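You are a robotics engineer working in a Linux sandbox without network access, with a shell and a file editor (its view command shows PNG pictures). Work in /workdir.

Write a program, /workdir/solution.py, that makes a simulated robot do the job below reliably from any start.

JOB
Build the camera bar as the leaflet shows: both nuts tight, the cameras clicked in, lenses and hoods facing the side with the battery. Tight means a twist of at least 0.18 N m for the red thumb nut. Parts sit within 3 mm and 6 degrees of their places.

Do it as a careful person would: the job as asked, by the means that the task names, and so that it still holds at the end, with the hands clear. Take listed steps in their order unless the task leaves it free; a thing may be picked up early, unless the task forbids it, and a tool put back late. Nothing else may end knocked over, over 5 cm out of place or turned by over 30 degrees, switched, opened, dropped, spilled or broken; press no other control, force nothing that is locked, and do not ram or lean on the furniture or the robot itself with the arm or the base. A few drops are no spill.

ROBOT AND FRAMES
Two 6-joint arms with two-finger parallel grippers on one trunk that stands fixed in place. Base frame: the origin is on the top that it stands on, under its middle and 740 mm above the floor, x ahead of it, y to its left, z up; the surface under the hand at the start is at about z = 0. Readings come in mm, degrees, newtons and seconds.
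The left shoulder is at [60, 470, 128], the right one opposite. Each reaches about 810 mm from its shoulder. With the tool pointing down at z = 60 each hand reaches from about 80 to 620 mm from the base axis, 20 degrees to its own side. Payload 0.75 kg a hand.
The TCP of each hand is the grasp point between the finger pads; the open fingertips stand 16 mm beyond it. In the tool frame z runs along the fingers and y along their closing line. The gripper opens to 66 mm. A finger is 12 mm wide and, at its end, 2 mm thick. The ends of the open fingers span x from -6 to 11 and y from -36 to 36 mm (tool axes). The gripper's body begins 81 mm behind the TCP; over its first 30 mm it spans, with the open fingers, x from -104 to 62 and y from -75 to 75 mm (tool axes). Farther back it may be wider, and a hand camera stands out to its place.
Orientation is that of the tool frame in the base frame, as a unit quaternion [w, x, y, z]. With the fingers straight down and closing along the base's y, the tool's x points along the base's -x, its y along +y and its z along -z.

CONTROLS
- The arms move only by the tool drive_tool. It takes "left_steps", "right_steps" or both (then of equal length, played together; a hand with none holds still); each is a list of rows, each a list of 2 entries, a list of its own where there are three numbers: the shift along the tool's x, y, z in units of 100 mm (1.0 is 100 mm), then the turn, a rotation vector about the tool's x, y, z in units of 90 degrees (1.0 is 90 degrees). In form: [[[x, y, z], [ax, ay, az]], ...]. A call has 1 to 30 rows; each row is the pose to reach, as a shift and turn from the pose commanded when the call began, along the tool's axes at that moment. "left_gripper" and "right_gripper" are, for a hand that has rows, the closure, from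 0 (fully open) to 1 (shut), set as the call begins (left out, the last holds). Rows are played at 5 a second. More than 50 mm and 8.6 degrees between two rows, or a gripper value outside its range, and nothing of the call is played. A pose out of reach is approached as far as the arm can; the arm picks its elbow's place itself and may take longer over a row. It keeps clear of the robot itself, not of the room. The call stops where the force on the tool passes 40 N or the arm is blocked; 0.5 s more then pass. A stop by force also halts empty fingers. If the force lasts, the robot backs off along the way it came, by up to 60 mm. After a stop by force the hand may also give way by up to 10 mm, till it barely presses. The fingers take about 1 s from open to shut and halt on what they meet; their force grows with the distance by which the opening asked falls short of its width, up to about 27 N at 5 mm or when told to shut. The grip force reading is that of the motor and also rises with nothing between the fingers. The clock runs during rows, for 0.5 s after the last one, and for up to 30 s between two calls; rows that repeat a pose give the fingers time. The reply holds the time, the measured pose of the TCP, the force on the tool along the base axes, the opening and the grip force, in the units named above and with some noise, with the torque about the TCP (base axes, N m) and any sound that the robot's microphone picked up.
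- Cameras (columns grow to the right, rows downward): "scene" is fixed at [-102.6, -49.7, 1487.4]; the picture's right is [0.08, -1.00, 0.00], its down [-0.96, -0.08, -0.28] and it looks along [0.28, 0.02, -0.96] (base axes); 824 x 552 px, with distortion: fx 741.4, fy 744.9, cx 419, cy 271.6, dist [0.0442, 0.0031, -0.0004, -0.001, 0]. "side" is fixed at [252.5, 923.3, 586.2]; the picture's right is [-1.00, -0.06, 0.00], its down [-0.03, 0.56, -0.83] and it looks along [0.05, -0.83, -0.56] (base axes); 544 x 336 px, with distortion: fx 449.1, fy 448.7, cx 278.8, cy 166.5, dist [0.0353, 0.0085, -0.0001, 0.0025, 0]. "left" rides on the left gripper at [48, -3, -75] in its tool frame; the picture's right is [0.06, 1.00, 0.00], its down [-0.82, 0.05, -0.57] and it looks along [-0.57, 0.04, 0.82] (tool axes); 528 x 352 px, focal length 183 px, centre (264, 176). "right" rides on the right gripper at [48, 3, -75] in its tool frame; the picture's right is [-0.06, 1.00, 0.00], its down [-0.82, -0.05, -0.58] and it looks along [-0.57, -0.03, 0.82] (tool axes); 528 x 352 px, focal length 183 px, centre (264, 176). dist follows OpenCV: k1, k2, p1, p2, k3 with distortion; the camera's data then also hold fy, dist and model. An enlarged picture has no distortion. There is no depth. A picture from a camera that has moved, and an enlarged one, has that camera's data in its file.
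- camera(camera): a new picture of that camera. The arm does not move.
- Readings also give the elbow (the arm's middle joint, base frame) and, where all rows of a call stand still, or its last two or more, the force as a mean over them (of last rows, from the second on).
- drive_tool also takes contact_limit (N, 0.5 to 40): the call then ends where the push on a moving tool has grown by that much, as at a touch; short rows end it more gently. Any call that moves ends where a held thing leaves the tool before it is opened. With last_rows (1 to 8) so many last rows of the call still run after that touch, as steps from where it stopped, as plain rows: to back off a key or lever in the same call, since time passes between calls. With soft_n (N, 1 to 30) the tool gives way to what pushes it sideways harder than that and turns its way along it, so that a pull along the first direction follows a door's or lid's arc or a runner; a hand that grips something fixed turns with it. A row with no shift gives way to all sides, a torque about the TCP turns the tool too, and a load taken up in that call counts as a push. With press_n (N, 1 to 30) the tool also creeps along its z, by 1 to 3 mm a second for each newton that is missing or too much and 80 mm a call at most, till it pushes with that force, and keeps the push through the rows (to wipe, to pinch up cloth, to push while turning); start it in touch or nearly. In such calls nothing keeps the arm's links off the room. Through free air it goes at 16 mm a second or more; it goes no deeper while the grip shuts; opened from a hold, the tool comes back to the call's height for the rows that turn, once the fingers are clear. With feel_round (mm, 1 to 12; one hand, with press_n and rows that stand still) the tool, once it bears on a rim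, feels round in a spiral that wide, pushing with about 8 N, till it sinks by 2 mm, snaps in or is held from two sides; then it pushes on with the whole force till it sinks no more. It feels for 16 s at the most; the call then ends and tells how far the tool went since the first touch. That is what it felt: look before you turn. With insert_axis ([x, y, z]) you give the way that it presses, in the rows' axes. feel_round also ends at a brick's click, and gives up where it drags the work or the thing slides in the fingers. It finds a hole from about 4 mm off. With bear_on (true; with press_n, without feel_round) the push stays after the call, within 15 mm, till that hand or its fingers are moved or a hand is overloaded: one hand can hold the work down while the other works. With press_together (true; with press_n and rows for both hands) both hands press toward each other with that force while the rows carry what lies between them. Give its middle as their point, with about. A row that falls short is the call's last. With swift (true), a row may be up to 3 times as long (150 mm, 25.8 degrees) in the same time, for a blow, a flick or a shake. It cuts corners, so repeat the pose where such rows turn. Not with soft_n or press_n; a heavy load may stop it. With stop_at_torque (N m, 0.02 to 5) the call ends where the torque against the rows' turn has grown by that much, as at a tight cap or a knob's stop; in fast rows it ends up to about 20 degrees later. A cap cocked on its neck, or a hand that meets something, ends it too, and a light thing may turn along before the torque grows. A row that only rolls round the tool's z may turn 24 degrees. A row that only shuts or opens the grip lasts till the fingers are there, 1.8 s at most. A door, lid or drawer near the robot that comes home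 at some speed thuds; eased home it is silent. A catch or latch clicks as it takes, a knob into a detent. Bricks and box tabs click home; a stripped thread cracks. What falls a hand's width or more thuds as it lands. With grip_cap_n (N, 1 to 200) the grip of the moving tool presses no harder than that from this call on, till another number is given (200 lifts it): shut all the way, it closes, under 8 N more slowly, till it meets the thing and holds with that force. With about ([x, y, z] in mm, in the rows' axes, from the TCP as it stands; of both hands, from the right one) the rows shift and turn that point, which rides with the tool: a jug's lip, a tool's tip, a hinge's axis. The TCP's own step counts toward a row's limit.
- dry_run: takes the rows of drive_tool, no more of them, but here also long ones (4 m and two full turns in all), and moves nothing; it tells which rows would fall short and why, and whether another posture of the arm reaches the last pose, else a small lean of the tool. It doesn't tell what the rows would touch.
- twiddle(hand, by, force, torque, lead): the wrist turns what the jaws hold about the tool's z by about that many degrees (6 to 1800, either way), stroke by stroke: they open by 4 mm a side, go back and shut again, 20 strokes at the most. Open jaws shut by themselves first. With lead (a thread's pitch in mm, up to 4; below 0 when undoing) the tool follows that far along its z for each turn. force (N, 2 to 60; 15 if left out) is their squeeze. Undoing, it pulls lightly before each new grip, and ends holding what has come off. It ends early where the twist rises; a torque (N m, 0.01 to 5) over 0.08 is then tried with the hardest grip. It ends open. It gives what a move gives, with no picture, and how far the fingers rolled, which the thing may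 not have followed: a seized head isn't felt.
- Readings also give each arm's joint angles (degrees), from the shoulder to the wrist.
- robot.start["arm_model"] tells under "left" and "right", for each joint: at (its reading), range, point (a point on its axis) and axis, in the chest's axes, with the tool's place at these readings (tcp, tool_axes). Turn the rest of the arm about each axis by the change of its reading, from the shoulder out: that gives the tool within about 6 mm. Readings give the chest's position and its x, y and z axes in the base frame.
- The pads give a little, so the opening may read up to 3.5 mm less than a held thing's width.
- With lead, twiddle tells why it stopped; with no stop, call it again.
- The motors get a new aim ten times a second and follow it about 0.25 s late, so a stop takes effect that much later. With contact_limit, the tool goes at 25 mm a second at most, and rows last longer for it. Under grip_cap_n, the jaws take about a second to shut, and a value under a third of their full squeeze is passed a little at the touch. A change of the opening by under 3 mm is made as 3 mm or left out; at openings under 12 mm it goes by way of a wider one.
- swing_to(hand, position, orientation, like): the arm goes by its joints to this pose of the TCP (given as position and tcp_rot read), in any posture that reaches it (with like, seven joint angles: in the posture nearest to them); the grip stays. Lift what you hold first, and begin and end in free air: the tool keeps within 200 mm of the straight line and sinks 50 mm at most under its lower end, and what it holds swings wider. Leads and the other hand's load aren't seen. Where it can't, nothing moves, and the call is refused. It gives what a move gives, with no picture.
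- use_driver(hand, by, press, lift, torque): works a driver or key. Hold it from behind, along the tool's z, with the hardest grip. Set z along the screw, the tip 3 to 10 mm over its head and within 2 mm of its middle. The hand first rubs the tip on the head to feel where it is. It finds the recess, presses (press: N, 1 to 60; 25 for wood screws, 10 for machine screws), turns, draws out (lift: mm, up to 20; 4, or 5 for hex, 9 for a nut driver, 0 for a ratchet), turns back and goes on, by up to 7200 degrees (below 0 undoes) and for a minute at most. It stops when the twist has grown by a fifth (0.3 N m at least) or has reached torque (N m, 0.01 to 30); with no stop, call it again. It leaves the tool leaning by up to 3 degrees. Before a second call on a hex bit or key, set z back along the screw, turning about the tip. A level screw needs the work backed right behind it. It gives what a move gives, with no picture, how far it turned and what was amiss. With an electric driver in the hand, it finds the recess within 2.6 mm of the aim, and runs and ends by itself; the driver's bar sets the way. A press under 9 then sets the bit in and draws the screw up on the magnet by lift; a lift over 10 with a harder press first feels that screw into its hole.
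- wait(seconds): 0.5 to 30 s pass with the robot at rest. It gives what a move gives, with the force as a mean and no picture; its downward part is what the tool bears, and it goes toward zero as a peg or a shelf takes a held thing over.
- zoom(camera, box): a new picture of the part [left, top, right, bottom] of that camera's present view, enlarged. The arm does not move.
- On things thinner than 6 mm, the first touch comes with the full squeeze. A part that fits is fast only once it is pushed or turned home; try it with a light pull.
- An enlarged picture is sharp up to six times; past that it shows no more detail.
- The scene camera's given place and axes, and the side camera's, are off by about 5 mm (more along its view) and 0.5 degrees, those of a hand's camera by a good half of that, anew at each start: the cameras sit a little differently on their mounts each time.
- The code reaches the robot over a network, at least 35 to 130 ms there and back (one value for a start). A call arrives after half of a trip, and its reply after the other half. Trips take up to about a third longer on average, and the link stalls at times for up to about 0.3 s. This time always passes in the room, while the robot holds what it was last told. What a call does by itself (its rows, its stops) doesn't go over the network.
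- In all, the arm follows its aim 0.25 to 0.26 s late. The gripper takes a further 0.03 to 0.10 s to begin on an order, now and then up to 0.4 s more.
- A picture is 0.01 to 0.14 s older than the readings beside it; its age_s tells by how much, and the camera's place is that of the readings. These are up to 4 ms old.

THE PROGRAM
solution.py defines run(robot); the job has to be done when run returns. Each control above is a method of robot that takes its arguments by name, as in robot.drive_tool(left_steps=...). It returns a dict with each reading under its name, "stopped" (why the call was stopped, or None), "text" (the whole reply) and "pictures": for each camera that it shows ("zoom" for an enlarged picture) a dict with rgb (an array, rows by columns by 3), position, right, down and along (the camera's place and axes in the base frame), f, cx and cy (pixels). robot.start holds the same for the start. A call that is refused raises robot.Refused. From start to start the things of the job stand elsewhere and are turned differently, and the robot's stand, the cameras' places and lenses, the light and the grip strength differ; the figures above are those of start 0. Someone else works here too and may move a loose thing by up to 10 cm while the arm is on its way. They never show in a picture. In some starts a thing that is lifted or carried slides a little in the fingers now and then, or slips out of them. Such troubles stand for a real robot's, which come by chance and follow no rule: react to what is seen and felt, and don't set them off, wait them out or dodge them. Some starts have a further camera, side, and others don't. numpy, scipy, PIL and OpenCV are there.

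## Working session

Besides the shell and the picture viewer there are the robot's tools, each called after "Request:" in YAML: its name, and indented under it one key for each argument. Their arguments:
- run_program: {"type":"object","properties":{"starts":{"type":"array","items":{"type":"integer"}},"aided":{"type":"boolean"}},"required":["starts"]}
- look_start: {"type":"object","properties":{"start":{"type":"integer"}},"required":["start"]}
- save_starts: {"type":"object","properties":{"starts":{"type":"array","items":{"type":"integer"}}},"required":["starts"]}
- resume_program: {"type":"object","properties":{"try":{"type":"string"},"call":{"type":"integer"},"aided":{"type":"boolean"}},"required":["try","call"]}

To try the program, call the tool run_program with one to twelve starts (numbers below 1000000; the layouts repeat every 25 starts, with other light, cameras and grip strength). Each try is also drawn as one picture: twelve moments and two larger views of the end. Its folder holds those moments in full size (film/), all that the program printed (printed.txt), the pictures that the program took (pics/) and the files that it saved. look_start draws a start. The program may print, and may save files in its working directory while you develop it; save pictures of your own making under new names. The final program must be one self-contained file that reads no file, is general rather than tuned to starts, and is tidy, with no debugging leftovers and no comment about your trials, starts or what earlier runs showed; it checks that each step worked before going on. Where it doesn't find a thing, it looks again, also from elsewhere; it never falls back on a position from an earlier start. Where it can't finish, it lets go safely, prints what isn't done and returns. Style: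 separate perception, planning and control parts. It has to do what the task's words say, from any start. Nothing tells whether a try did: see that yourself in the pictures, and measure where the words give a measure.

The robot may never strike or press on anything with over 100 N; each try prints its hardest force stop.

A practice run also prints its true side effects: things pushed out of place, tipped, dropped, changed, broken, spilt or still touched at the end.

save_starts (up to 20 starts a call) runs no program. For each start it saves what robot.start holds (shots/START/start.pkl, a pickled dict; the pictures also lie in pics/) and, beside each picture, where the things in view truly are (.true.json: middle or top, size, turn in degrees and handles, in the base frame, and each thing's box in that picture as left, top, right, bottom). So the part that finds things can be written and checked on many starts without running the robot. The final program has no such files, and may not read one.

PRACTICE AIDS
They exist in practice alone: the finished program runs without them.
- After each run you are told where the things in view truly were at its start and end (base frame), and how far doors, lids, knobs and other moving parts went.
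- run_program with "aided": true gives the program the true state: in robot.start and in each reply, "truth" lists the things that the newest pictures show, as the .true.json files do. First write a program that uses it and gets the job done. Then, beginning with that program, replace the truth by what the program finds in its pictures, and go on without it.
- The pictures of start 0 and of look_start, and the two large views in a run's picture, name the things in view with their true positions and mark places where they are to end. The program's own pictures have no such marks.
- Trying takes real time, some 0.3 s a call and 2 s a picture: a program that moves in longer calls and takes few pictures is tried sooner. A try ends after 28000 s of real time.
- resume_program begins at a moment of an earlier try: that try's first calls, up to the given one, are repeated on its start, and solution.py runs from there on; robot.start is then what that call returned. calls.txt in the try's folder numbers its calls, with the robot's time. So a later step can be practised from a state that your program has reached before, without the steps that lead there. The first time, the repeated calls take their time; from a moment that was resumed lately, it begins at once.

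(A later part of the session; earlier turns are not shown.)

```bash
cd /workdir && sed -n 290,520p src/n_skills.py
```

```text
            thing.pose, step.thing, step.fast = self.world.place_of(step), thing, True
        self.lay_flat(arm, step.kind, held)
        if step.gate:
            self.handler.draw_back(arm, Station.CLEAR)
            self.handler.move(arm, self.world.gate_of(step) @ arm.pose, pace=6)
        else:
            self.handler.draw_back(arm, Station.CLEAR, 48, 62)
        if not clicked and not self.scout.find_at_place(arm, step, thing):
            self.world.forget(thing)
            raise Mishap(f"the {step.kind.name} is not at its place")
        if not clicked and not self.accept(step, thing):
            self.take_back(step, thing)
            raise Mishap(f"the {step.kind.name} does not sit right")

    def adopt(self, step):
        """Takes a part that has dropped into its place for built in, if a close look bears that out; tells if so."""
        for thing in self.world.loose(step.kind):
            place = step.kind.alike(self.world.place_of(step), thing.pose)
            if is_near(place, thing.pose, 20, 25) and len(thing.options) == 1 and not self.handler.holder(thing):
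                arm = self.scout.go_over(thing)
                found = bool(arm) and self.scout.find_at_place(arm, step, thing)
                if found and not self.accept(step, thing) and self.take_back(step, thing):
                    raise Mishap(f"the {step.kind.name} had dropped askew")
                break
        return step.thing is not None

    def pass_gate(self, arm, step):
        """Lines the hand up in front of the place, and takes it in slowly."""
        for _ in range(2):
            tool = shift(z=step.depth + 8) @ self.scout.take_aim(arm, step)
            arm.settle(self.world.gate_of(step) @ tool, -80 * Z)
        log("  gate", self.mover.router(arm).clearance(arm.kinematics.solve(np.array([tool, shift(z=-20) @ tool]))))  # DEV
        self.handler.move(arm, tool, pace=6)

    def lay_flat(self, arm, kind, held):
        """Nudges a part that was tipped forward in the hand at the pose held, so that it sinks into its pocket."""
        along, back = self.world.foot.pose[:3, :2].T
        if kind is RECORDER:
            self.handler.move(arm, shift(*-7 * back) @ held, held, pace=4, free=False)
        if kind is BATTERY:
            swung = nudged(held @ shift(z=-85), np.r_[0, 0, 0, 7.5 * along]) @ shift(z=85)
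            self.handler.move(arm, swung, pace=4, free=False)
            arm.grip(58.0)

    def accept(self, step, thing):
        """Takes a part that has been found at its place for built in, if it sits as it should; tells if it does."""
        place = thing.kind.alike(self.world.place_of(step), thing.pose)
        off = twist_between(np.eye(4), inverse(place) @ thing.pose)
        aside, above = 2.2 if step.kind is HOOD else 3.5, 8.0 if step.kind is NUT else 4.5
        if np.hypot(*off[:2]) > aside or off[2] > step.proud + above or (np.abs(off[3:]) > 5.5).any():
            return False
        thing.pose = place @ nudged(shift(z=step.proud), np.clip(off * (1, 1, 0, 0, 0, 1), -1.5, 1.5))
        step.thing, step.fast = thing, not step.proud
        return True

    def take_back(self, step, thing):
        """Grips a part as before if it hangs on its pocket's wall, where there is no other grasp; tells if it has."""
        (last, arm, grasp), self.hold = self.hold, (None, None, None)
        entry = thing.kind.alike(self.world.place_of(step) @ step.entry, thing.pose)
        if last is not step or step.kind not in (RECORDER, BATTERY) or not is_near(entry, thing.pose, 14, 22):
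            return False
        tool = shift(*thing.middle - apply(entry, thing.kind.middle)) @ entry @ grasp.pose
        outside = tool @ shift(z=-Station.CLEAR)
        if not self.mover.go(arm, arm.kinematics.solve(self.world.gate_of(step) @ outside), max(grasp.opening, 58.0)):
            return False
        self.handler.move(arm, outside, tool, pace=6)
        arm.thing, arm.grasp = thing, grasp
        arm.grip(0.0)
        return True

    def make_fast(self, step):
        if step.kind is NUT:
            self.tighten(step)
        else:
            self.click_in(step)
        step.thing.pose, step.fast = shift(z=-step.proud) @ step.thing.pose, True

    def lookout(self, arm, step, tool):
        """Where the hand stands to take aim: over the place, or with a nut so far back that the stud shows."""
        over = shift(z=step.depth + 10) @ tool
        back = shift(*-19 * unit(tool[:3, 0] * (1, 1, 0))) @ over
        joints = arm.kinematics.solve(back)
        free = step.kind is NUT and arm.kinematics.room(joints) > 1 and self.mover.router(arm).clearance(joints) > 2
        return back if free else over

    def line_up(self, arm, step):
        """Holds the part in line with its place; tells the tool's pose that seats it."""
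        for _ in range(4):
            tool = self.scout.take_aim(arm, step)
            lookout, point = self.lookout(arm, step, tool), apply(inverse(arm.grasp.pose), (0, 0, 0))
            miss = np.hypot(*(apply(lookout, point) - apply(arm.pose, point))[:2])
            turned = gap_between(tool, arm.pose)[1]
            log("  line up", miss, turned)  # DEV
            if miss < 2.5 and turned < 2:
                break
            self.handler.move(arm, lookout)
        return tool

    def enter(self, arm, step):
        """Lowers the part till it goes in; where it lands on a rim instead, it is lifted and tried a little aside.

        As that may shift what it lands on, it is aimed anew every few tries. Tells the tool's pose that seats it.
        """
        hole = HoleSearch()
        for _ in range(7):
            tool = self.line_up(arm, step)
            point = apply(inverse(arm.grasp.pose), (0, 0, 0))
            for _ in range(3):
                aim, landings = shift(*hole.aim) @ tool, []
                self.handler.move(arm, shift(z=step.depth + 5) @ aim, pace=7)
                arm.settle(shift(z=step.depth + 4.5) @ aim, point)
                for deep in (4, 7):
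                    self.handler.move(arm, shift(z=step.depth - deep) @ aim, pace=4, free=False)
                    landed = apply(arm.pose, point) - apply(tool, point)
                    log("  landed", hole.aim, landed - step.depth * Z, arm.force)  # DEV
                    if landed[2] < step.depth - 3:
                        return shift(*landed[:2]) @ tool
                    landings.append(landed[:2])
                hole.rule_out(landings)
            hole.fade()
            self.handler.move(arm, shift(z=step.depth + 10) @ tool, pace=7)
        raise Mishap(f"the {step.kind.name} does not go in")

    def insert(self, arm, step):
        """Lowers the part into its place, square with the foot; a cradle or hood that binds drops once it is let go."""
        seat = self.enter(arm, step) @ inverse(arm.grasp.pose)
        if step.snug:
            seat = self.world.place_of(step) @ shift(y=-step.snug) @ step.entry
            height = min(step.depth - 4, (arm.pose @ inverse(arm.grasp.pose) - seat)[2, 3] - 1)
            self.handler.move(arm, shift(z=height) @ seat @ arm.grasp.pose, pace=4, free=False)
        if step.kind in (CRADLE, CAMERA, HOOD):
            seat = frame(step.kind.alike(self.world.foot.pose @ step.place, seat)[:3, :3], seat[:3, 3])
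        above = {NUT: 4, BATTERY: 0}.get(step.kind, -4)
        self.handler.move(arm, shift(z=above) @ seat @ arm.grasp.pose, pace=5, free=False)
        if step.kind is not NUT and self.way_left(arm, step) > 4.5:
            arm.press(12)
            if self.way_left(arm, step) > (0.8 * step.depth if step.kind in (CRADLE, HOOD) else 4.5):
                raise Mishap(f"the {step.kind.name} does not go down")

    def way_left(self, arm, step):
        """How far the held part is seen to be above where it is to be let go."""
        miss = twist_between(self.scout.take_aim(arm, step) @ inverse(arm.grasp.pose), arm.thing.pose)
        log("  down", miss, arm.force)  # DEV
        return miss[2] - step.proud

    def click_in(self, step):
        """Presses a camera home with the tips of the shut fingers."""
        camera = step.thing
        holds = [shift(z=CAMERA.size[2]) @ turn(2, yaw) @ turn(1, 180 + lean) @ shift(z=-16)
                 for lean in (0, 10, 20, 30, 38, 45, 52) for yaw in range(0, 360, 30)]
        tools = camera.pose @ np.array(holds)
        for arm in self.mover.nearest_first(camera.middle):
            router = Router(arm.kinematics, gripper_boxes(0.0), self.world.obstacles(camera))
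            joints = arm.kinematics.solve(np.array([shift(z=40) @ tools, shift(z=-5) @ tools]))
            good = np.flatnonzero(((arm.kinematics.room(joints) > 4) & (router.clearance(joints) > 4)).all(axis=0))
            if len(good) and self.mover.go(arm, joints[0, good[0]], 40.0):
                self.scout.find_build(self.scout.site_views(arm, step))
                clicks, tool = arm.link.clicks, camera.pose @ holds[good[0]]
                self.handler.move(arm, shift(z=15) @ tool, opening=0.0)
                self.handler.move(arm, tool, pace=5, free=False)
                arm.press(16, 24, 30, 30)
                self.handler.draw_back(arm, 30)
                if arm.link.clicks > clicks:
                    return
        raise Mishap("the camera does not click in")

    def plan_stroke(self, step, opening):
        """The arm that is to turn a nut, the less stretched one if both can, and the joint angles along its stroke."""
        place, plans = shift(*step.thing.pose[:2, 3], self.world.place_of(step)[2, 3]), []
        for arm in sorted(self.mover.arms.values(), key=lambda arm: gap_between(arm.kinematics.shoulder, place)[0]):
            obstacles = Boxes.join(self.world.obstacles(step.thing), self.mover.parked_bodies()[arm.hand])
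            plans.append((arm, nut_stroke(Router(arm.kinematics, gripper_boxes(opening), obstacles), place)))
        return max(plans, key=lambda plan: min(len(plan[1]), 24))

    def tighten(self, step):
        """Runs a nut down its stud, stroke by stroke, and pulls it tight; a leaning hand runs it with a lighter grip.

        A twist that comes long before the nut can be down is only taken for a bind, unless it comes again and again.
        """
        opening = 36.0
        arm, stroke = self.plan_stroke(step, opening)
        log("  stroke", arm.hand, len(stroke), stroke[0] if len(stroke) else None)  # DEV
        if len(stroke) < 4 or not self.mover.go(
                arm, arm.kinematics.solve(arm.kinematics.forward(stroke[0]) @ shift(z=-30)), opening):
            raise Mishap("there is no way to the nut")
        before = self.world.place_of(step)
        self.scout.find_build(self.scout.site_views(arm, step))
        tools = shift(*(self.world.place_of(step) - before)[:3, 3]) @ arm.kinematics.forward(stroke)
        stroke, force = arm.kinematics.solve(tools), 200.0 if tilt_between(tools[0, :3, 2], -Z) < 5 else 13.0
        square = int(np.abs(stroke[:-3, 5] + 10).argmin())
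        self.handler.move(arm, tools[0], pace=7)
        for _ in range(500 // len(stroke)):
            self.grip_nut(arm, stroke[0], force)
            snug = arm.follow([stroke[1:] - stroke[0] + arm.joints], 48.0, free=False, stop_at_torque=0.12)
            log("  turned", arm.value("width"), twist_between(tools[0] @ shift(*PINCH), arm.pose @ shift(*PINCH)), snug)  # DEV
            step.turns += (arm.joints[5] - stroke[0, 5]) / 360 + 0.3 * bool(snug)
            self.wind_back(arm, stroke[square if snug else 0, 5], opening)
            if snug:
                self.grip_nut(arm, stroke[square])
                if self.pull_tight(arm) and step.turns > 0.8 * step.proud / self.PITCH:
                    arm.grip(opening)
                    self.handler.move(arm, arm.pose @ shift(z=-30))
                    return
                self.wind_back(arm, stroke[0, 5], opening)
        raise Mishap("the nut does not get tight")

    @staticmethod
    def grip_nut(arm, joints, force=200.0):
        arm.settle(arm.kinematics.forward(joints), PINCH, 1.0, 1.8, 3)
        arm.rest()
        if abs(arm.grip(0.0, force) - 24.5) > 4:
            raise Mishap("the fingers did not shut on the nut")

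    @staticmethod
    def wind_back(arm, roll, opening):
        """Opens the fingers and rolls them back to an angle of the last joint."""
        arm.grip(opening)
        arm.sync()
        if arm.follow([np.r_[arm.joints[:5], roll]], 60.0):
            raise Mishap("the hand met something beside the nut")

    def pull_tight(self, arm):
        """Rolls the hand on in small steps, till the twist is ample or the fingers slip; tells if it was enough."""
        twists = [0.0]
        while len(twists) < 17 and np.mean(twists[-2:]) < self.TIGHT:
            arm.play([arm.aim @ turn(2, 3)] * 3)
            twists.append(-arm.pose[:3, 2] @ arm.value("ft_torque"))
        log("  twists", np.array(twists))  # DEV
        return np.mean(twists[-2:]) > self.TIGHT or np.convolve(twists, np.ones(3) / 3).max() > self.TIGHT_ENOUGH
```

```bash
cd /workdir && cat src/h_vantage.py src/k_arm.py
```

```text
# ======================================================================================
# PLANNING: where to look from
# ======================================================================================

def vantages(router, mount, point, distances, clear, slant=55):
    """Joint angles with which the hand's camera sees a point over its fingers, with so many mm of room."""
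    random, count = np.random.default_rng(0), 1500
    angles = random.uniform((0, 180 - slant, 0), (360, 180, 360), (count, 3))
    sights = frame(Rotation.from_euler("ZYZ", angles, degrees=True).as_matrix(), point)
    sights[:, :3, 3] -= sights[:, :3, 2] * random.uniform(*distances, (count, 1))
    joints = router.kinematics.solve(sights @ turn(0, -17) @ inverse(mount))
    joints = joints[router.kinematics.room(joints) > 8]
    return joints[router.clearance(joints, clear + 1) > clear]


def is_hidden(point, cameras, obstacles):
    """Whether an obstacle stands between a point and each of some cameras' poses."""
    sights = frame(np.eye(3), np.linspace(point, cameras[:, :3, 3], 12)[2:])
    return (Boxes.between(((-8, -8, -8), (8, 8, 8))).at(sights).clearance(obstacles) < 0).any(axis=0)


def showings(router, thing, grasp, view):
    """Joint angles with which a held thing turns the side with its spots to a fixed camera, high over the table."""
    kinematics = router.kinematics
    joints = np.random.default_rng(0).uniform((-90, -40, 26, -100, 12, -160), (90, 25, 90, 100, 80, 160), (40000, 6))
    joints = joints[kinematics.room(joints) > 3]
    poses = kinematics.forward(joints) @ inverse(grasp.pose)
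    middles, normals = poses[:, :3, 3], poses[:, :3, :3] @ thing.kind.spots[0, 1]
    facing = (unit(view.pose[:3, 3] - middles) * normals).sum(axis=1)
    good = (facing > 0.7) & (middles[:, 0] > 160) & (middles[:, 2] < 860) & view.inside(view.project(middles)[0], 70)
    joints, poses = joints[good], poses[good]
    free = router.clearance(joints) > 29
    joints, poses = joints[free][:150], poses[free][:150]
    hand, spots = gripper_boxes(grasp.width), thing.kind.spots.sum(axis=1)
    bare = [not kinematics.body(q, hand).shape().hides(view.pose[:3, 3], apply(pose, spots)).any()
            for q, pose in zip(joints, poses)]
    return joints[np.array(bare, bool)]


def nut_stroke(router, place):
    """Joint angles along the longest clockwise roll of the hand round a nut's place, leaning no more than it must."""
    kinematics, best = router.kinematics, np.zeros((0, 6))
    away = place[:2, 3] - kinematics.shoulder[:2, 3]
    facing = shift(*place[:3, 3]) @ turn(2, np.degrees(np.arctan2(away[1], away[0])))
    for lean in range(0, 21, 2):
        tool = facing @ shift(z=11.5 + lean / 12) @ turn(1, 180 - lean) @ shift(*-PINCH)
        joints = np.repeat(kinematics.solve(np.array([tool, tool @ shift(z=-30)]))[:, None], 33, axis=1)
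        joints[..., 5] = np.linspace(-160, 160, 33)
        blocked = ((kinematics.room(joints) < 4) | (router.clearance(joints) < 0.5)).any(axis=0)
        ends = np.flatnonzero(np.r_[True, blocked, True])
        longest = np.diff(ends).argmax()
        best = max(best, joints[0, ends[longest]:ends[longest + 1] - 1], key=len)
        if len(best) > 17:
            break
    return best


def unloading(router, held, spots):
    """The tool's pose that brings the boxes held in it down over one of some spots, as flat and as free as can be."""
    spins = np.array([turn(2, yaw) @ turn(1, 180 + lean) for yaw in range(0, 360, 45) for lean in range(-45, 46, 15)])
    lowest, own = ((spins[:, 2, :3] @ boxes.shape().points.T).min(axis=1) for boxes in (router.in_hand, held))
    tilts = np.degrees(np.arccos(np.abs(spins[:, 2, :3] @ held.poses[0, :3, :3]).max(axis=1).clip(0, 1)))
    tools = (spots[:, None] @ frame(spins[:, :3, :3], np.outer(2 - lowest, Z))).reshape(-1, 4, 4)
    costs = np.tile(own - lowest + tilts / 4, len(spots))
    joints = router.kinematics.solve(np.array([tools, shift(z=40) @ tools]))
    good = np.flatnonzero((router.kinematics.room(joints) > 10).all(axis=0))
    good = good[np.argsort(costs[good])[:1500]]
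    above_floor = Router(router.kinematics, router.in_hand, router.obstacles.above(TRAY_FLOOR + 1))
    room = above_floor.clearance(joints[:, good]).min(axis=0)
    return tools[good[np.where(room > 8, costs[good] - room / 3, np.inf).argmin()]] if (room > 8).any() else None


def slides_of(thing, obstacles):
    """Free shifts of a thing on its level, those first that leave it most room or would tip it onto its bottom."""
    bottom, boxes = thing.middle[2] - thing.kind.height(thing.pose) / 2, thing.kind.boxes.at(thing.pose)
    fixed, ways = obstacles.above(bottom + 4), np.array([turn(2, angle)[:3, 0] for angle in range(0, 360, 15)])
    slides = ways * np.arange(10, 101, 10)[:, None, None]
    room = boxes.at(frame(np.eye(3), slides)).clearance(fixed)
    free = np.minimum.accumulate(room) > np.clip(boxes.clearance(fixed), -4, 3) - 1
    slides, ends = slides[2::2][free[2::2]], thing.middle + slides[2::2][free[2::2]]
    column = Boxes.between(((-10, -10, 0), (10, 10, 300))).at(frame(np.eye(3), ends))
    beyond = np.linalg.norm(ends - np.clip(ends, (140, -400, 0), (460, 400, 300)), axis=1)
    return slides[np.argsort(beyond + 60 * unit(slides) @ thing.pose[:3, 2] - column.clearance(fixed, 120.0))]


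def shoving(router, thing, slide):
    """The poses at which the shut fingers come down behind a thing, begin a slide and end it, or None."""
    boxes, way, height = thing.kind.boxes.at(thing.pose), unit(slide), thing.kind.height(thing.pose)
    inside = Boxes.between(((-1, -1, -1), (1, 1, 1))).at(frame(np.eye(3), thing.middle - np.outer(range(150), way)))
    side = thing.middle - way * np.flatnonzero(inside.clearance(boxes) < 0).max(initial=0)
    tips = np.array([shift(*side - gap * way + (height / 2 - low) * Z) for gap in (11, 19, 27) for low in (7, 12)])
    spins = np.array([turn(2, yaw) @ turn(1, 180 + lean) @ turn(2, roll) @ shift(z=-16)
                      for lean in (0, 20, 35, 50, 62) for yaw in range(0, 360, 30) for roll in range(0, 360, 90)])
    tools = (tips @ spins[:, None]).reshape(-1, 4, 4)
    moves = [shift(*share * (slide + 11 * way)) @ tools for share in (0, 0.33, 0.67, 1)]
    keys = np.array([tools @ shift(z=-45), *moves, moves[-1] @ shift(z=-45)])
    joints = router.kinematics.solve(keys)
    good = (router.kinematics.room(joints) > 3).all(axis=0) & (router.in_hand.at(keys[:2]).clearance(boxes) > 3).all(0)
    good[good] = (router.clearance(joints[:, good], 3.0) > 2).all(axis=0)
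    return keys[[0, 1, 4], good.argmax()] if good.any() else None


class HoleSearch:
    """Where an opening is likely to be, round where it was seen, given the spots at which a part did not go in.

    drift is how far from its aim the part tends to land.
    """

    def __init__(self):
        self.spots = np.array(list(itertools.product(np.linspace(-4, 4, 21), repeat=2)))
        self.expected, self.untried = np.exp(-0.5 * (self.spots ** 2).sum(axis=1) / 1.3 ** 2), np.ones(len(self.spots))
        self.drift = np.zeros(2)

    def nearness(self, spots):
        return np.exp(-(np.linalg.norm(self.spots - spots[:, None], axis=-1) / 1.1) ** 4)

    @property
    def aim(self):
        return self.spots[(self.nearness(self.spots) @ (self.expected * self.untried)).argmax()] - self.drift

    def rule_out(self, landings):
        """Takes in where the part has come to rest on the rim, pushed lightly at first and then harder."""
        self.drift = self.drift + 0.4 * np.clip(landings[0] - self.aim - self.drift, -2, 2)
        self.untried *= 1 - 0.9 * self.nearness(np.array(landings)).max(axis=0)

    def fade(self):
        """Makes the tries so far count for less, as the opening is to be seen anew."""
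        self.untried **= 0.85


# ======================================================================================
# CONTROL: the robot and its arms
# ======================================================================================

class Link:
    """Calls the robot, keeps its latest readings and counts the clicks that it hears."""

    def __init__(self, robot):
        self.robot, self.reading, self.clicks = robot, robot.start, 0

    def call(self, control, **arguments):
        try:
            reply = getattr(self.robot, control)(**arguments)
        except self.robot.Refused as refusal:
            raise Mishap(f"{control} was refused ({refusal})") from refusal
        if "left_position" in reply:
            self.reading = reply
        self.clicks += any(sound in reply["text"].partition("heard:")[2] for sound in ("snap", "click"))
        note_call(control, arguments, reply)  # DEV
        return reply


class Arm:
    """Moves one arm to true poses, allowing for its joints' offsets, their sag and their friction."""

    OPEN = 66.0
    # By how much each joint's aim leads it while it moves down (first row) and up (second row) its scale,
    # with the wrist 400 mm out, and what each further mm adds to that.
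    LAG = np.array([[-0.16, -2.27, -0.75, -0.12, -0.27, -0.2], [0.12, -0.15, 0.05, 0.15, 0.2, 0.14]])
    SAG = np.array([[0, -0.0048, 0, 0, 0, 0], [0, -0.0015, 0, 0, 0, 0]])
    STILL = np.array([0.015, 0.05, 0.03, 0.05, 0.05, 0.1])

    def __init__(self, hand, link, calibration):
        self.hand, self.link, self.calibration = hand, link, calibration
        self.nominal, self.kinematics = calibration.nominal[hand], calibration.kinematics[hand]
        self.mount = inverse(self.read_pose) @ View(link.reading["pictures"][hand]).read
        self.aim, self.lag, self.synced = self.read_pose, self.LAG.copy(), False
        self.thing, self.grasp = None, None

    def value(self, name):
        return self.link.reading[f"{self.hand}_{name}"]

    @property
    def read_joints(self):
        return self.nominal.joints(self.link.reading)

    @property
    def read_pose(self):
        return self.nominal.forward(self.read_joints)

    @property
    def joints(self):
        return self.read_joints + self.calibration.offsets(self.hand)

    @property
    def pose(self):
        return self.kinematics.forward(self.joints)

    @property
    def force(self):
        return np.array(self.value("wrist_force"))

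    @property
    def opening(self):
        return self.grasp.width if self.thing else self.value("width")

    @property
    def holds(self):
        return self.value("width") > self.grasp.width - 5

    @property
    def in_hand(self):
        """The boxes that ride on the tool."""
        boxes = gripper_boxes(self.opening)
        return Boxes.join(boxes, self.thing.kind.boxes.at(inverse(self.grasp.pose))) if self.thing else boxes

    @property
    def body(self):
        return Boxes.join(self.kinematics.body(self.joints, self.in_hand), self.kinematics.base())

    def play(self, poses, opening=None, **options):
        """Commands these poses, as they would be read, one to a row; tells why it stopped, if it did."""
        if opening is not None:
            options[self.hand + "_gripper"] = float(np.clip(1 - opening / self.OPEN, 0, 1))
        for first in range(0, len(poses), 30):
            batch = poses[first:first + 30]
            steps = [inverse(self.aim) @ pose for pose in batch]
            rows = [[(step[:3, 3] / 100).tolist(), (rotation_vector(step) / 90).tolist()] for step in steps]
            reply = self.link.call("drive_tool", **{self.hand + "_steps": rows}, **options)
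            self.aim = batch[-1]
            if reply["stopped"] or "out of reach" in reply["text"]:
                self.aim, self.synced = self.read_pose if reply["stopped"] else self.resting_aim, False
                return reply["stopped"] or "a pose is out of reach"
        return None

    def rows(self, aims, pace):
        """Poses through the aims for the joints, at most pace mm apart, with a gentle start and end."""
        fine = np.vstack([np.linspace(a, b, 20, endpoint=False) for a, b in zip(aims, aims[1:])] + [aims[-1]])
        poses = self.nominal.forward(fine)
        shifts = np.linalg.norm(np.diff(poses[:, :3, 3], axis=0), axis=1)
        turns = np.degrees(Rotation.from_matrix(poses[1:, :3, :3] @ poses[:-1, :3, :3].transpose(0, 2, 1)).magnitude())
        swings = np.abs(np.diff(fine, axis=0)).max(axis=1)
        efforts = np.max([shifts / pace, turns / min(7.5, pace / 4), swings / 10.0], axis=0)
        length = np.r_[0, np.cumsum(efforts + 1e-9)]
        count = int(np.ceil(length[-1]))
        strides = np.minimum(1, 0.4 * np.minimum(np.arange(count + 2) + 1, np.arange(count + 2)[::-1] + 1))
        marks = np.cumsum(strides) / strides.sum() * length[-1] if count > 1 else length[-1:]
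        return list(self.nominal.forward(np.column_stack([np.interp(marks, length, column) for column in fine.T])))

    def lag_at(self, joints):
        return self.lag + self.SAG * (self.nominal.out(joints) - 400)

    def follow(self, stretches, pace=40.0, opening=None, free=True, **options):
        """Goes through runs of true joint angles, slowing between the runs; each joint's aim leads by its lag."""
        offsets, rows = self.calibration.offsets(self.hand), []
        here, aim = self.read_joints, self.nominal.solve(self.aim)
        for stretch in stretches:
            aims, before = [aim], here
            for there in np.atleast_2d(stretch) - offsets:
                rising, moving = there > here, np.abs(there - here) > self.STILL
                aims += [np.where(moving, end + rising.choose(self.lag_at(end)), aim) for end in (here, there)]
                before, here, aim = here, np.where(moving, there, here), aims[-1]
            rows += self.rows(aims, pace)
        stopped = self.play(rows + rows[-1:] * 2, opening, **options)
        if free and not stopped and self.synced:
            self.learn_lag(here - before)
        return stopped

    def learn_lag(self, move):
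        """Notes how far behind its aim each joint has come to rest after its last move."""
        lag = self.nominal.solve(self.aim) - self.read_joints
        note_lag(self.read_joints, move, lag)  # DEV
        moved = np.array([-move, move]) > self.STILL
        learnt = self.lag + 0.25 * moved * (lag - self.lag_at(self.read_joints))
        self.lag = np.clip(learnt, self.LAG - 0.6, self.LAG + 0.6)

    def line(self, *targets, pace=14.0, **options):
        """Goes straight from one true pose to the next."""
        stretches = []
        for start, target in zip((self.pose,) + targets, targets):
            twist = twist_between(start, target)
            count = int(max(np.linalg.norm(twist[:3]) / 15, np.linalg.norm(twist[3:]) / 5)) + 1
            poses = [nudged(start, twist * (k + 1) / count) for k in range(count)]
            stretches.append(self.kinematics.solve(np.array(poses)))
        return self.follow(stretches, pace, **options)

    def settle(self, target, point, within=0.6, slack=2.5, tries=6):
        """Corrects the hand till a point of it is right over where the target has it, up to slack mm off in height.

        Small misses are left to the waist and the wrist, which have far less friction than shoulder and elbow.
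        """
        light, weights = [0, 3, 4, 5], np.array([1.0, 1.0, 0.1, 0.3, 0.3, 1.5])
        for _ in range(tries):
            here, goal = self.pose @ shift(*point), self.joints
            miss = twist_between(here, target @ shift(*point))
            log("   settle", miss)  # DEV
            if abs(miss[2]) > slack or np.hypot(*miss[3:5]) > 1.3:
                goal = self.kinematics.solve(target)
            elif np.hypot(*miss[:2]) > within or abs(miss[5]) > within:
                jacobian = self.kinematics.jacobian(goal, point)[:, light] * weights[:, None]
                goal[light] += np.linalg.solve(jacobian.T @ jacobian + 0.02 * np.eye(4), jacobian.T @ (miss * weights))
            else:
                return
            if self.follow([goal], 14.0):
                raise Mishap("the hand met something")

    def grip(self, opening, force=200.0):
        """Opens or shuts the fingers where they are, with no more than that force, and tells their opening."""
        self.play([self.aim] * 4, opening, grip_cap_n=force)
        return self.value("width")

    @property
    def resting_aim(self):
        """The aim that just bears the arm's weight where it is, so that its joints do not creep."""
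        return self.nominal.forward(self.read_joints + self.lag_at(self.read_joints).mean(axis=0))

    def rest(self):
        self.play([self.resting_aim])

    def swing(self, aim):
        """Goes by the joints to an aim, which is exactly known from then on, if the robot will."""
        quaternion = np.roll(Rotation.from_matrix(aim[:3, :3]).as_quat(), 1)
        posture = np.insert(self.nominal.solve(aim) * self.nominal.senses, 2, 0.0)
        with contextlib.suppress(Mishap):
            reply = self.link.call("swing_to", hand=self.hand, position=aim[:3, 3].tolist(),
                                   orientation=quaternion.tolist(), like=posture.tolist())
            self.aim, self.synced = self.read_pose if reply["stopped"] else aim, not reply["stopped"]

    def sync(self):
        """Gives the arm an aim that is exactly known, at which it rests where it is."""
        if not self.synced:
            self.aim = self.resting_aim
            self.swing(self.aim)

    def unstretch(self):
        """Bends and lifts an arm that is all but straight; rows could fold its elbow the wrong way."""
        bend = 32 - self.read_joints[2]
        if bend > 13:
            self.swing(self.nominal.forward(self.read_joints + (0, -bend / 2 - 5, bend, 0, 3.5 - bend / 2, 0)))

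    def press(self, *forces):
        """Pushes straight down with one force after the other, till something clicks, and eases off again.

        The joints give way aside under a push; each next one makes up for that.
        """
        clicks, start, aim = self.link.clicks, self.pose, self.aim
        down = (start[:3, :3].T @ -Z).tolist()
        for force in forces:
            drift = np.clip(twist_between(start, self.pose) * (1, 1, 0, 1, 1, 1), -4, 4)
            if self.play([nudged(self.aim, -drift)] * 8, press_n=force, insert_axis=down):
                return
            log("  pressed", force, twist_between(start, self.pose), self.force)  # DEV
            if self.link.clicks > clicks:
                break
        self.play([aim] * 8, press_n=1, insert_axis=down)
        log("  eased", twist_between(start, self.pose), self.force)  # DEV
        self.synced = False
        self.sync()
        log("  synced", self.synced, self.pose[:3, 3], self.force)  # DEV
```

```bash
cd /workdir && cat dev/harness.py dev/off.py dev/build.sh dev/ed.py; sed -n 343,366p src/a_geometry.py
```

```text
# ---- development harness ----
import io as _io, os as _os, pickle as _pickle, time as _time, json as _json, traceback as _tb
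np.set_printoptions(precision=2, suppress=True, linewidth=200)
_DEV = {"calls": 0, "job": None, "t0": _time.time(), "pics": 0}
_OPT = _json.load(open('/workdir/dev/options.json'))
def _fmt(a):
    if isinstance(a, (float, np.floating)): return '%.2f' % a
    if isinstance(a, tuple): return '(' + ' '.join(_fmt(x) for x in a) + ')'
    if isinstance(a, np.ndarray): return '[' + ' '.join('%g' % round(float(x), 2) for x in a.ravel()) + ']'
    return str(a)
class Halt(BaseException): pass
def log(*a):
    with open('log.txt', 'a') as f: print('%4d' % _DEV["calls"], *map(_fmt, a), file=f)
def note_call(control, arguments, reply):
    _DEV["calls"] += 1
    lines = [l for l in reply["text"].split('\n') if 'sound' in l.lower() or 'heard' in l.lower() or 'microphone' in l.lower()]
    if reply.get("stopped") or lines: log('    !', control, reply.get("stopped"), lines)
    with open('replies.txt', 'a') as f: print(_DEV["calls"], control, {k: v for k, v in arguments.items() if 'steps' not in k}, '\n   ', reply["text"].replace('\n', ' | '), file=f)
def note_lag(q, move, lag):
    with open('lags.txt', 'a') as f: print(*np.r_[q, move, lag].round(3), file=f)
def extra_text(reply):
    return ' | '.join(l for l in reply["text"].split('\n') if not l.startswith(('left_', 'right_', 'chest', 'left joints', 'right joints')))
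def describe(t):
    if t is None: return None
    return '%s cost %.1f %s tilt %s/%d end %s w %g' % (t.hand, t.cost, 'last' if t.last else 'relay', '-' if t.start is None else int(tilt_between((t.start @ t.grasp.pose)[:3, 2], -Z)), tilt_between((t.end @ t.grasp.pose)[:3, 2], -Z), _fmt(t.end[:3, 3].round()), t.grasp.width)
def pack(view):
    return dict(vars(view), image=view.image.round().clip(0, 255).astype(np.uint8), blockers=[(s.corners, p) for s, p in view.blockers])
def unpack(d):
    view = View.__new__(View); vars(view).update(d); view.image = d["image"].astype(np.float32); view.blockers = []
    for corners, p in d["blockers"]:
        s = Shape()
        for c in corners: s.solid(c)
        view.blockers.append((s, p))
    return view
def dump(tag, **items):
    _os.makedirs('dumps', exist_ok=True)
    things = [(t.kind.name, t.pose, t in _DEV["job"].world.built) for t in _DEV["job"].world.things]
    items = {k: [pack(v) for v in x] if k == "views" else x for k, x in items.items()}
    _pickle.dump(dict(items, things=things), open('dumps/%04d_%s.pkl' % (_DEV["calls"], tag), 'wb'))
def keep_picture(view, items, tag):
    if not _OPT.get("pictures", True): return
    if tag in _OPT.get("views", ()):
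        _os.makedirs('views', exist_ok=True); d = dict(vars(view), image=view.image.round().astype(np.uint8), blockers=[(s.corners, p) for s, p in view.blockers])
        _pickle.dump((d, [(next((k.name for k in PARTS + [FOOT] if k.shape is s), None), p) for s, p in items]), open('views/%04d_%s.pkl' % (_DEV["calls"], tag), 'wb'))
    im = (255 * (np.clip(view.image[:, :, ::-1], 0, 255) / 255.) ** 0.7).astype(np.uint8).copy()
    for k, (shape, pose) in enumerate(items):
        c = Contour(view, shape, pose, [it for j, it in enumerate(items) if j != k])
        for p, h in zip(c.pixels, c.half):
            cv2.line(im, tuple(int(x) for x in (p - 0.4 * h) * 16), tuple(int(x) for x in (p + 0.4 * h) * 16), ((0, 255, 0), (255, 0, 255))[k % 2], 1, cv2.LINE_AA, 4)
    _os.makedirs('dbg', exist_ok=True); cv2.imwrite('dbg/%04d_%s.jpg' % (_DEV["calls"], tag), im)
class _P(_pickle.Pickler):
    def persistent_id(self, o):
        if o is _DEV.get("robot"): return "robot"
        return self.names.get(id(o))
class _U(_pickle.Unpickler):
    def persistent_load(self, n): return _DEV["robot"] if n == "robot" else globals()[n]
def checkpoint(tag, extra=None):
    job = _DEV["job"]; log('== checkpoint', tag, 'sim %.0f s, real %.0f s, cpu %.0f s' % (job.link.reading["time"], _time.time() - _DEV["t0"], _time.process_time()))
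    job.scout.calibration.sightings = []
    _os.makedirs('state', exist_ok=True)
    with open('state/%d.pkl' % _DEV["calls"], 'wb') as f:
        p = _P(f); p.names = {id(v): k for k, v in globals().items() if isinstance(v, (type, Kind)) and (isinstance(v, Kind) or v.__module__ == __name__)}
        keep = vars(job).pop("look_round", None); p.dump((_DEV["calls"], job, extra))
        if keep: job.look_round = keep
    if tag == _OPT.get("stop"): raise Halt()
def dev_begin(job):
    _DEV["robot"] = job.link.robot
    if job.link.reading.get("time", 1) > 0.5 or "left_position" not in job.link.reading: raise SystemExit
    _DEV["job"] = job
    return job
_run = run
def run(robot):
    _DEV["robot"] = robot
    if robot.start.get("time", 1) < 0.5:
        if _OPT.get("fresh"):
            job = dev_begin(Job(robot)); job.persist(job.look_round); checkpoint("surveyed")
            exec(open(_OPT["fresh"]).read(), globals()); script(job, None); return
        with contextlib.suppress(Halt): _run(robot)
        return
    paths = _OPT["resume"] if isinstance(_OPT["resume"], list) else [_OPT["resume"]]
    _DEV["path"] = min(paths, key=lambda p: np.abs(np.subtract(_U(open(p, 'rb')).load()[1].link.reading["left_joint angles"], robot.start["left_joint angles"])).sum() + abs(_U(open(p, 'rb')).load()[1].link.reading["time"] - robot.start["time"]))
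    _DEV["calls"], job, extra = _U(open(_DEV["path"], 'rb')).load(); _DEV["job"] = job
    for old, new in zip(job.world.steps, leaflet_steps()):
        for k, v in vars(new).items():
            if k not in ("thing", "carriers", "fast") and (k not in vars(old) or k in ("place", "depth", "entry", "snug", "lean", "proud", "gate")): setattr(old, k, v)
    for s in job.world.steps:
        if "fast" not in vars(s): s.fast = s.thing is not None
        vars(s).setdefault("turns", 0.0)
    for o, k, v in ((job.world, "doubted", []), (job.world, "shunned", []), (job.link, "clicks", 0), (job.handler, "intent", None), (job.handler, "fumbles", 0), (job.fitter, "hold", (None, None, None)), (job.world, "far", 720.0), (job.mover, "trails", dict.fromkeys(HANDS, ()))): vars(o).setdefault(k, v)
    job.look_round = lambda: None
    if not isinstance(vars(job.world).get("missed"), dict): job.world.missed = {}
    for t in job.world.things: vars(t).setdefault('vetted', True); vars(t).setdefault('familiar', True)
    for t in job.world.things: t.pose = frame(Rotation.from_matrix(t.pose[:3, :3]).as_matrix(), t.pose[:3, 3])
    for arm in job.arms.values(): arm.synced = False
    try:
        if _OPT.get("script"): exec(open(_OPT["script"]).read(), globals()); script(job, extra)
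        else: job.build()
    except Halt: pass
    except (Failure, Mishap) as trouble: job.give_up(trouble)

if _OPT.get("skip_nudge"):
    _lay_flat, _skipped = Fitter.lay_flat, set()
    def _lay(self, arm, kind, held):
        if kind in (RECORDER, BATTERY) and kind not in _skipped:
            _skipped.add(kind); log("SABOTAGE", kind.name)
            if kind is BATTERY: arm.grip(58.0)
        else: _lay_flat(self, arm, kind, held)
    Fitter.lay_flat = _lay


if _OPT.get("drop_at_place"):
    _enter, _dropped, _rnd = Fitter.enter, set(), np.random.default_rng(_OPT["drop_at_place"])
    def _e(self, arm, step):
        if step.kind not in _dropped and step.kind.name in _OPT.get("kinds", [step.kind.name]):
            _dropped.add(step.kind)
            tool = self.line_up(arm, step); point = apply(inverse(arm.grasp.pose), (0, 0, 0))
            self.handler.move(arm, shift(z=step.depth + 5) @ tool, pace=7)
            arm.settle(shift(z=step.depth + 4.5) @ tool, point)
            arm.grip(arm.grasp.opening)
            self.handler.move(arm, arm.pose @ shift(z=-22), pace=7)
            log("SABOTAGE", step.kind.name)
            arm.grasp.pose = arm.grasp.pose @ shift(z=-22)
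            raise Mishap("sabotage")
        return _enter(self, arm, step)
    Fitter.enter = _e
"""offline helpers: exec(open('/workdir/dev/off.py').read())"""
import glob, json, pickle, sys, os, types
os.environ['OMP_NUM_THREADS']='1'
for _f in sorted(glob.glob('/workdir/src/*.py'))+['/workdir/dev/harness.py']: exec(compile(open(_f).read(),_f,'exec'),globals())
def log(*a):
    if VERBOSE: print(*map(_fmt,a))
VERBOSE=True
def keep_picture(*a): pass
def load(path):
    _DEV['robot']=None
    n,job,extra=_U(open(path,'rb')).load(); _DEV['job']=job
    return job,extra
def pic(path):
    d=json.load(open(path[:-4]+'.json')); d['rgb']=cv2.imread(path)[:,:,::-1].copy(); return d
def draw(view,items,scale=2,gamma=0.6):
    im=cv2.resize((255*(view.image[:,:,::-1]/255.)**gamma).astype(np.uint8),None,fx=scale,fy=scale,interpolation=cv2.INTER_CUBIC)
    for k,(shape,pose) in enumerate(items):
        c=Contour(view,shape,pose,[it for j,it in enumerate(items) if j!=k])
        for p,h in zip(c.pixels,c.half):
            a=((p-h*0.5+0.5)*scale-0.5)*16; b=((p+h*0.5+0.5)*scale-0.5)*16
            cv2.line(im,tuple(int(x) for x in a),tuple(int(x) for x in b),((0,255,0),(255,0,255))[k%2],1,cv2.LINE_AA,4)
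    return im
#!/bin/bash
# build.sh [json options] : development build ; build.sh final : without the DEV lines
cd /workdir
if [ "$1" = final ]; then cat src/*.py | grep -v '# DEV$' > solution.py
else echo "${1:-{\}}" > dev/options.json; cat src/*.py dev/harness.py > solution.py; fi
python3 -m py_compile solution.py && wc -l solution.py
def sub(p, old, new, n=1):
    p=p if '/' in p else 'src/'+p+'.py'
    s=open(p).read(); assert s.count(old)>=1, (p, old); open(p,'w').write(s.replace(old,new) if n==0 else s.replace(old,new,n))
def between(p, a, b, new):
    p=p if '/' in p else 'src/'+p+'.py'
    s=open(p).read(); i=s.index(a); j=s.index(b,i) if b else len(s); open(p,'w').write(s[:i]+new+s[j:])
        tcp = elbow + fore[..., 0] * self.FOREARM + tool[..., 2] * self.HAND
        return frame(upper, self.shoulder[:3, 3]), frame(fore, elbow), frame(tool, tcp)

    def forward(self, q):
        return self.links(q)[2]

    def body(self, q, in_hand):
        """The boxes of the arm, with those that ride on the tool."""
        upper, fore, tool = self.links(q)
        return Boxes.join(self.UPPER_BOXES.at(upper), self.FORE_BOXES.at(fore), in_hand.at(tool))

    def base(self):
        return self.BASE_BOXES.at(shift(*self.shoulder[:2, 3]))

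    def solve(self, tool):
        """The joint angles for any array of tool poses; a pose beyond reach gives a stretched elbow."""
        tool = inverse(self.shoulder) @ tool
        wrist = tool[..., :3, 3] - tool[..., :3, 2] * self.HAND
        upper, fore = np.linalg.norm(self.UPPER_ARM), self.FOREARM
        crook = np.degrees(np.arctan2(self.UPPER_ARM[0], self.UPPER_ARM[2]))
        span = np.clip(np.linalg.norm(wrist, axis=-1), 20.0, upper + fore - 1e-6)
        rise = np.degrees(np.arctan2(wrist[..., 2], np.hypot(wrist[..., 0], wrist[..., 1])))
        waist = np.degrees(np.arctan2(wrist[..., 1], wrist[..., 0]))
        shoulder = 90 - rise - crook - np.degrees(np.arccos((upper ** 2 + span ** 2 - fore ** 2) / (2 * upper * span)))
```

```bash
cd /workdir && for s in 432 434 443; do echo == $s; ls runs/071_start$s; cat runs/071_start$s/printed.txt; wc -l runs/071_start$s/calls.txt; done; tail -25 runs/071_start432/calls.txt | cut -c1-200
```

```text
== 432
calls.txt
film
film.png
pics
printed.txt
solution.py
144 runs/071_start432/calls.txt
== 434
calls.txt
film
film.png
pics
printed.txt
solution.py
Trying again: the cradle is not where it was.
Trying again: the cradle is not where it was.
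Trying again: no cradle can be taken as things lie.
Trying again: no cradle can be taken as things lie.
Trying again: the cradle is not where it was.
Trying again: no cradle can be taken as things lie.
Trying again: the cradle is not where it was.
Trying again: no cradle can be taken as things lie.
Trying again: the cradle is not where it was.
Trying again: no cradle can be taken as things lie.
Trying again: the cradle is not where it was.
Trying again: no cradle can be taken as things lie.
Stopped: no try has worked. Not built in: cradle, camera, camera, camera, hood, hood, hood, recorder, battery.
874 runs/071_start434/calls.txt
== 443
calls.txt
film
film.png
pics
printed.txt
solution.py
Trying again: the left hand was stopped (stopped in row 10 (left hand): the held thing left the tool; the commanded pose is now the measured one).
Trying again: the nut is not at its place.
Trying again: the nut is not where it was.
Trying again: the nut is not where it was.
Trying again: the nut is not where it was.
Trying again: the nut is not where it was.
Trying again: the nut is not where it was.
Trying again: no nut can be taken as things lie.
Trying again: the nut is not where it was.
Trying again: the nut is not where it was.
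Trying again: the nut is not where it was.
Trying again: the nut is not where it was.
Trying again: no nut can be taken as things lie.
Stopped: no try has worked. Not built in: nut, cradle, cradle, cradle, camera, camera, camera, hood, hood, hood, recorder, battery.
1046 runs/071_start443/calls.txt
120 206.8 s camera
121 213.5 s swing_to
122 219.5 s drive_tool
123 219.6 s camera
124 219.8 s zoom
125 222.9 s drive_tool
126 223.0 s camera
127 223.1 s zoom
128 226.1 s drive_tool
129 227.3 s drive_tool
130 229.3 s drive_tool
131 231.3 s drive_tool
132 233.8 s drive_tool
133 233.9 s camera
134 234.1 s zoom
135 235.2 s swing_to
136 239.7 s drive_tool
137 239.8 s camera
138 239.9 s zoom
139 242.1 s drive_tool
140 243.9 s drive_tool
141 246.8 s drive_tool
142 249.2 s drive_tool
143 249.3 s camera
144 249.4 s zoom
```

```bash
cd /workdir && ls -d runs/*start407 runs/*start307 runs/*start107 runs/*start7 runs/*start32 2>/dev/null; ls runs/*start407/state | sort -n | head -5; du -sh runs; df -h /workdir | tail -1; grep -n "plan\|checkpoint" runs/059_start407/log.txt | head -30
```

```text
runs/008_start32
runs/032_start7
runs/038_start32
runs/041_start32
runs/051_start107
runs/052_start107
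runs/056_start307
runs/059_start407
109.pkl
34G	runs
/dev/vda        252G   36G   46G  44% /
67: 109 == checkpoint upright sim 179 s, real 221 s, cpu 22 s
68: 109   plan camera [392.65 -526.64 14] right cost 12.6 relay tilt 5/4 end [174 -53 14] w 62
75: 113   plan camera [392.63 -526.49 14.61] right cost 12.7 relay tilt 5/4 end [134 -73 14] w 62
98: 129 == checkpoint upright sim 224 s, real 331 s, cpu 43 s
99: 129   plan camera [454.17 18.02 14] right cost 10.4 relay tilt 14/14 end [103 -104 14] w 52
104: 133   plan camera [453.43 17.54 14.83] right cost 10.5 relay tilt 15/14 end [103 -104 14] w 52
122: 153   plan camera [453.12 -520.17 17.73] right cost 12.6 relay tilt 1/0 end [414 -193 18] w 62
133: 157   plan camera [454.73 -520.93 14.38] right cost 12.9 relay tilt 0/0 end [414 -193 18] w 62
168: 185 == checkpoint upright sim 347 s, real 531 s, cpu 94 s
169: 185   plan camera [450.02 -524.11 17.88] right cost 13.4 relay tilt 7/4 end [134 -267 14] w 62
180: 189   plan camera [451.67 -525.01 14.58] right cost 13.8 relay tilt 5/4 end [414 -193 18] w 62
208: 214   plan upright [371.15 431.77 67] left cost 0.0 last tilt 0/0 end [372 66 15] w 20
209: 214   plan upright [375.13 366.84 67] left cost 0.0 last tilt 0/0 end [372 66 15] w 20
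216: 220   plan upright [371.62 431.09 65.94] left cost 0.2 last tilt 0/0 end [372 66 15] w 20
225: 230 == checkpoint over upright sim 475 s, real 721 s, cpu 173 s
242: 246 == checkpoint upright sim 493 s, real 744 s, cpu 176 s
243: 246   plan upright [375.14 365.84 66.84] left cost 0.6 last tilt 14/14 end [373 -46 14] w 20
249: 250   plan upright [375.34 365.56 66.28] left cost 0.6 last tilt 15/14 end [373 -46 14] w 20
259: 262 == checkpoint over upright sim 518 s, real 771 s, cpu 178 s
276: 279 == checkpoint rail sim 538 s, real 794 s, cpu 179 s
277: 279   plan rail [449.09 335.07 14.56] left cost 0.9 last tilt 5/4 end [374 10 113] w 36
281: 284   plan rail [448.02 335.03 15.13] left cost 4.7 relay tilt 0/0 end [230 20 0] w 36
306: 309 == checkpoint rail sim 576 s, real 843 s, cpu 191 s
307: 309   plan rail [446.07 331.12 17.33] None
315: 313   plan rail [450.43 331.19 12.94] None
336: 332 == checkpoint rail sim 649 s, real 934 s, cpu 228 s
337: 332   plan rail [424.15 333 12.94] None
346: 336   plan rail [433.53 334.73 14.64] left cost 0.1 last tilt 4/4 end [373 10 115] w 36
351: 340   plan rail [433.28 335.18 14.77] left cost 0.1 last tilt 5/4 end [373 10 115] w 36
359: 352 == checkpoint over rail sim 704 s, real 998 s, cpu 250 s
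```

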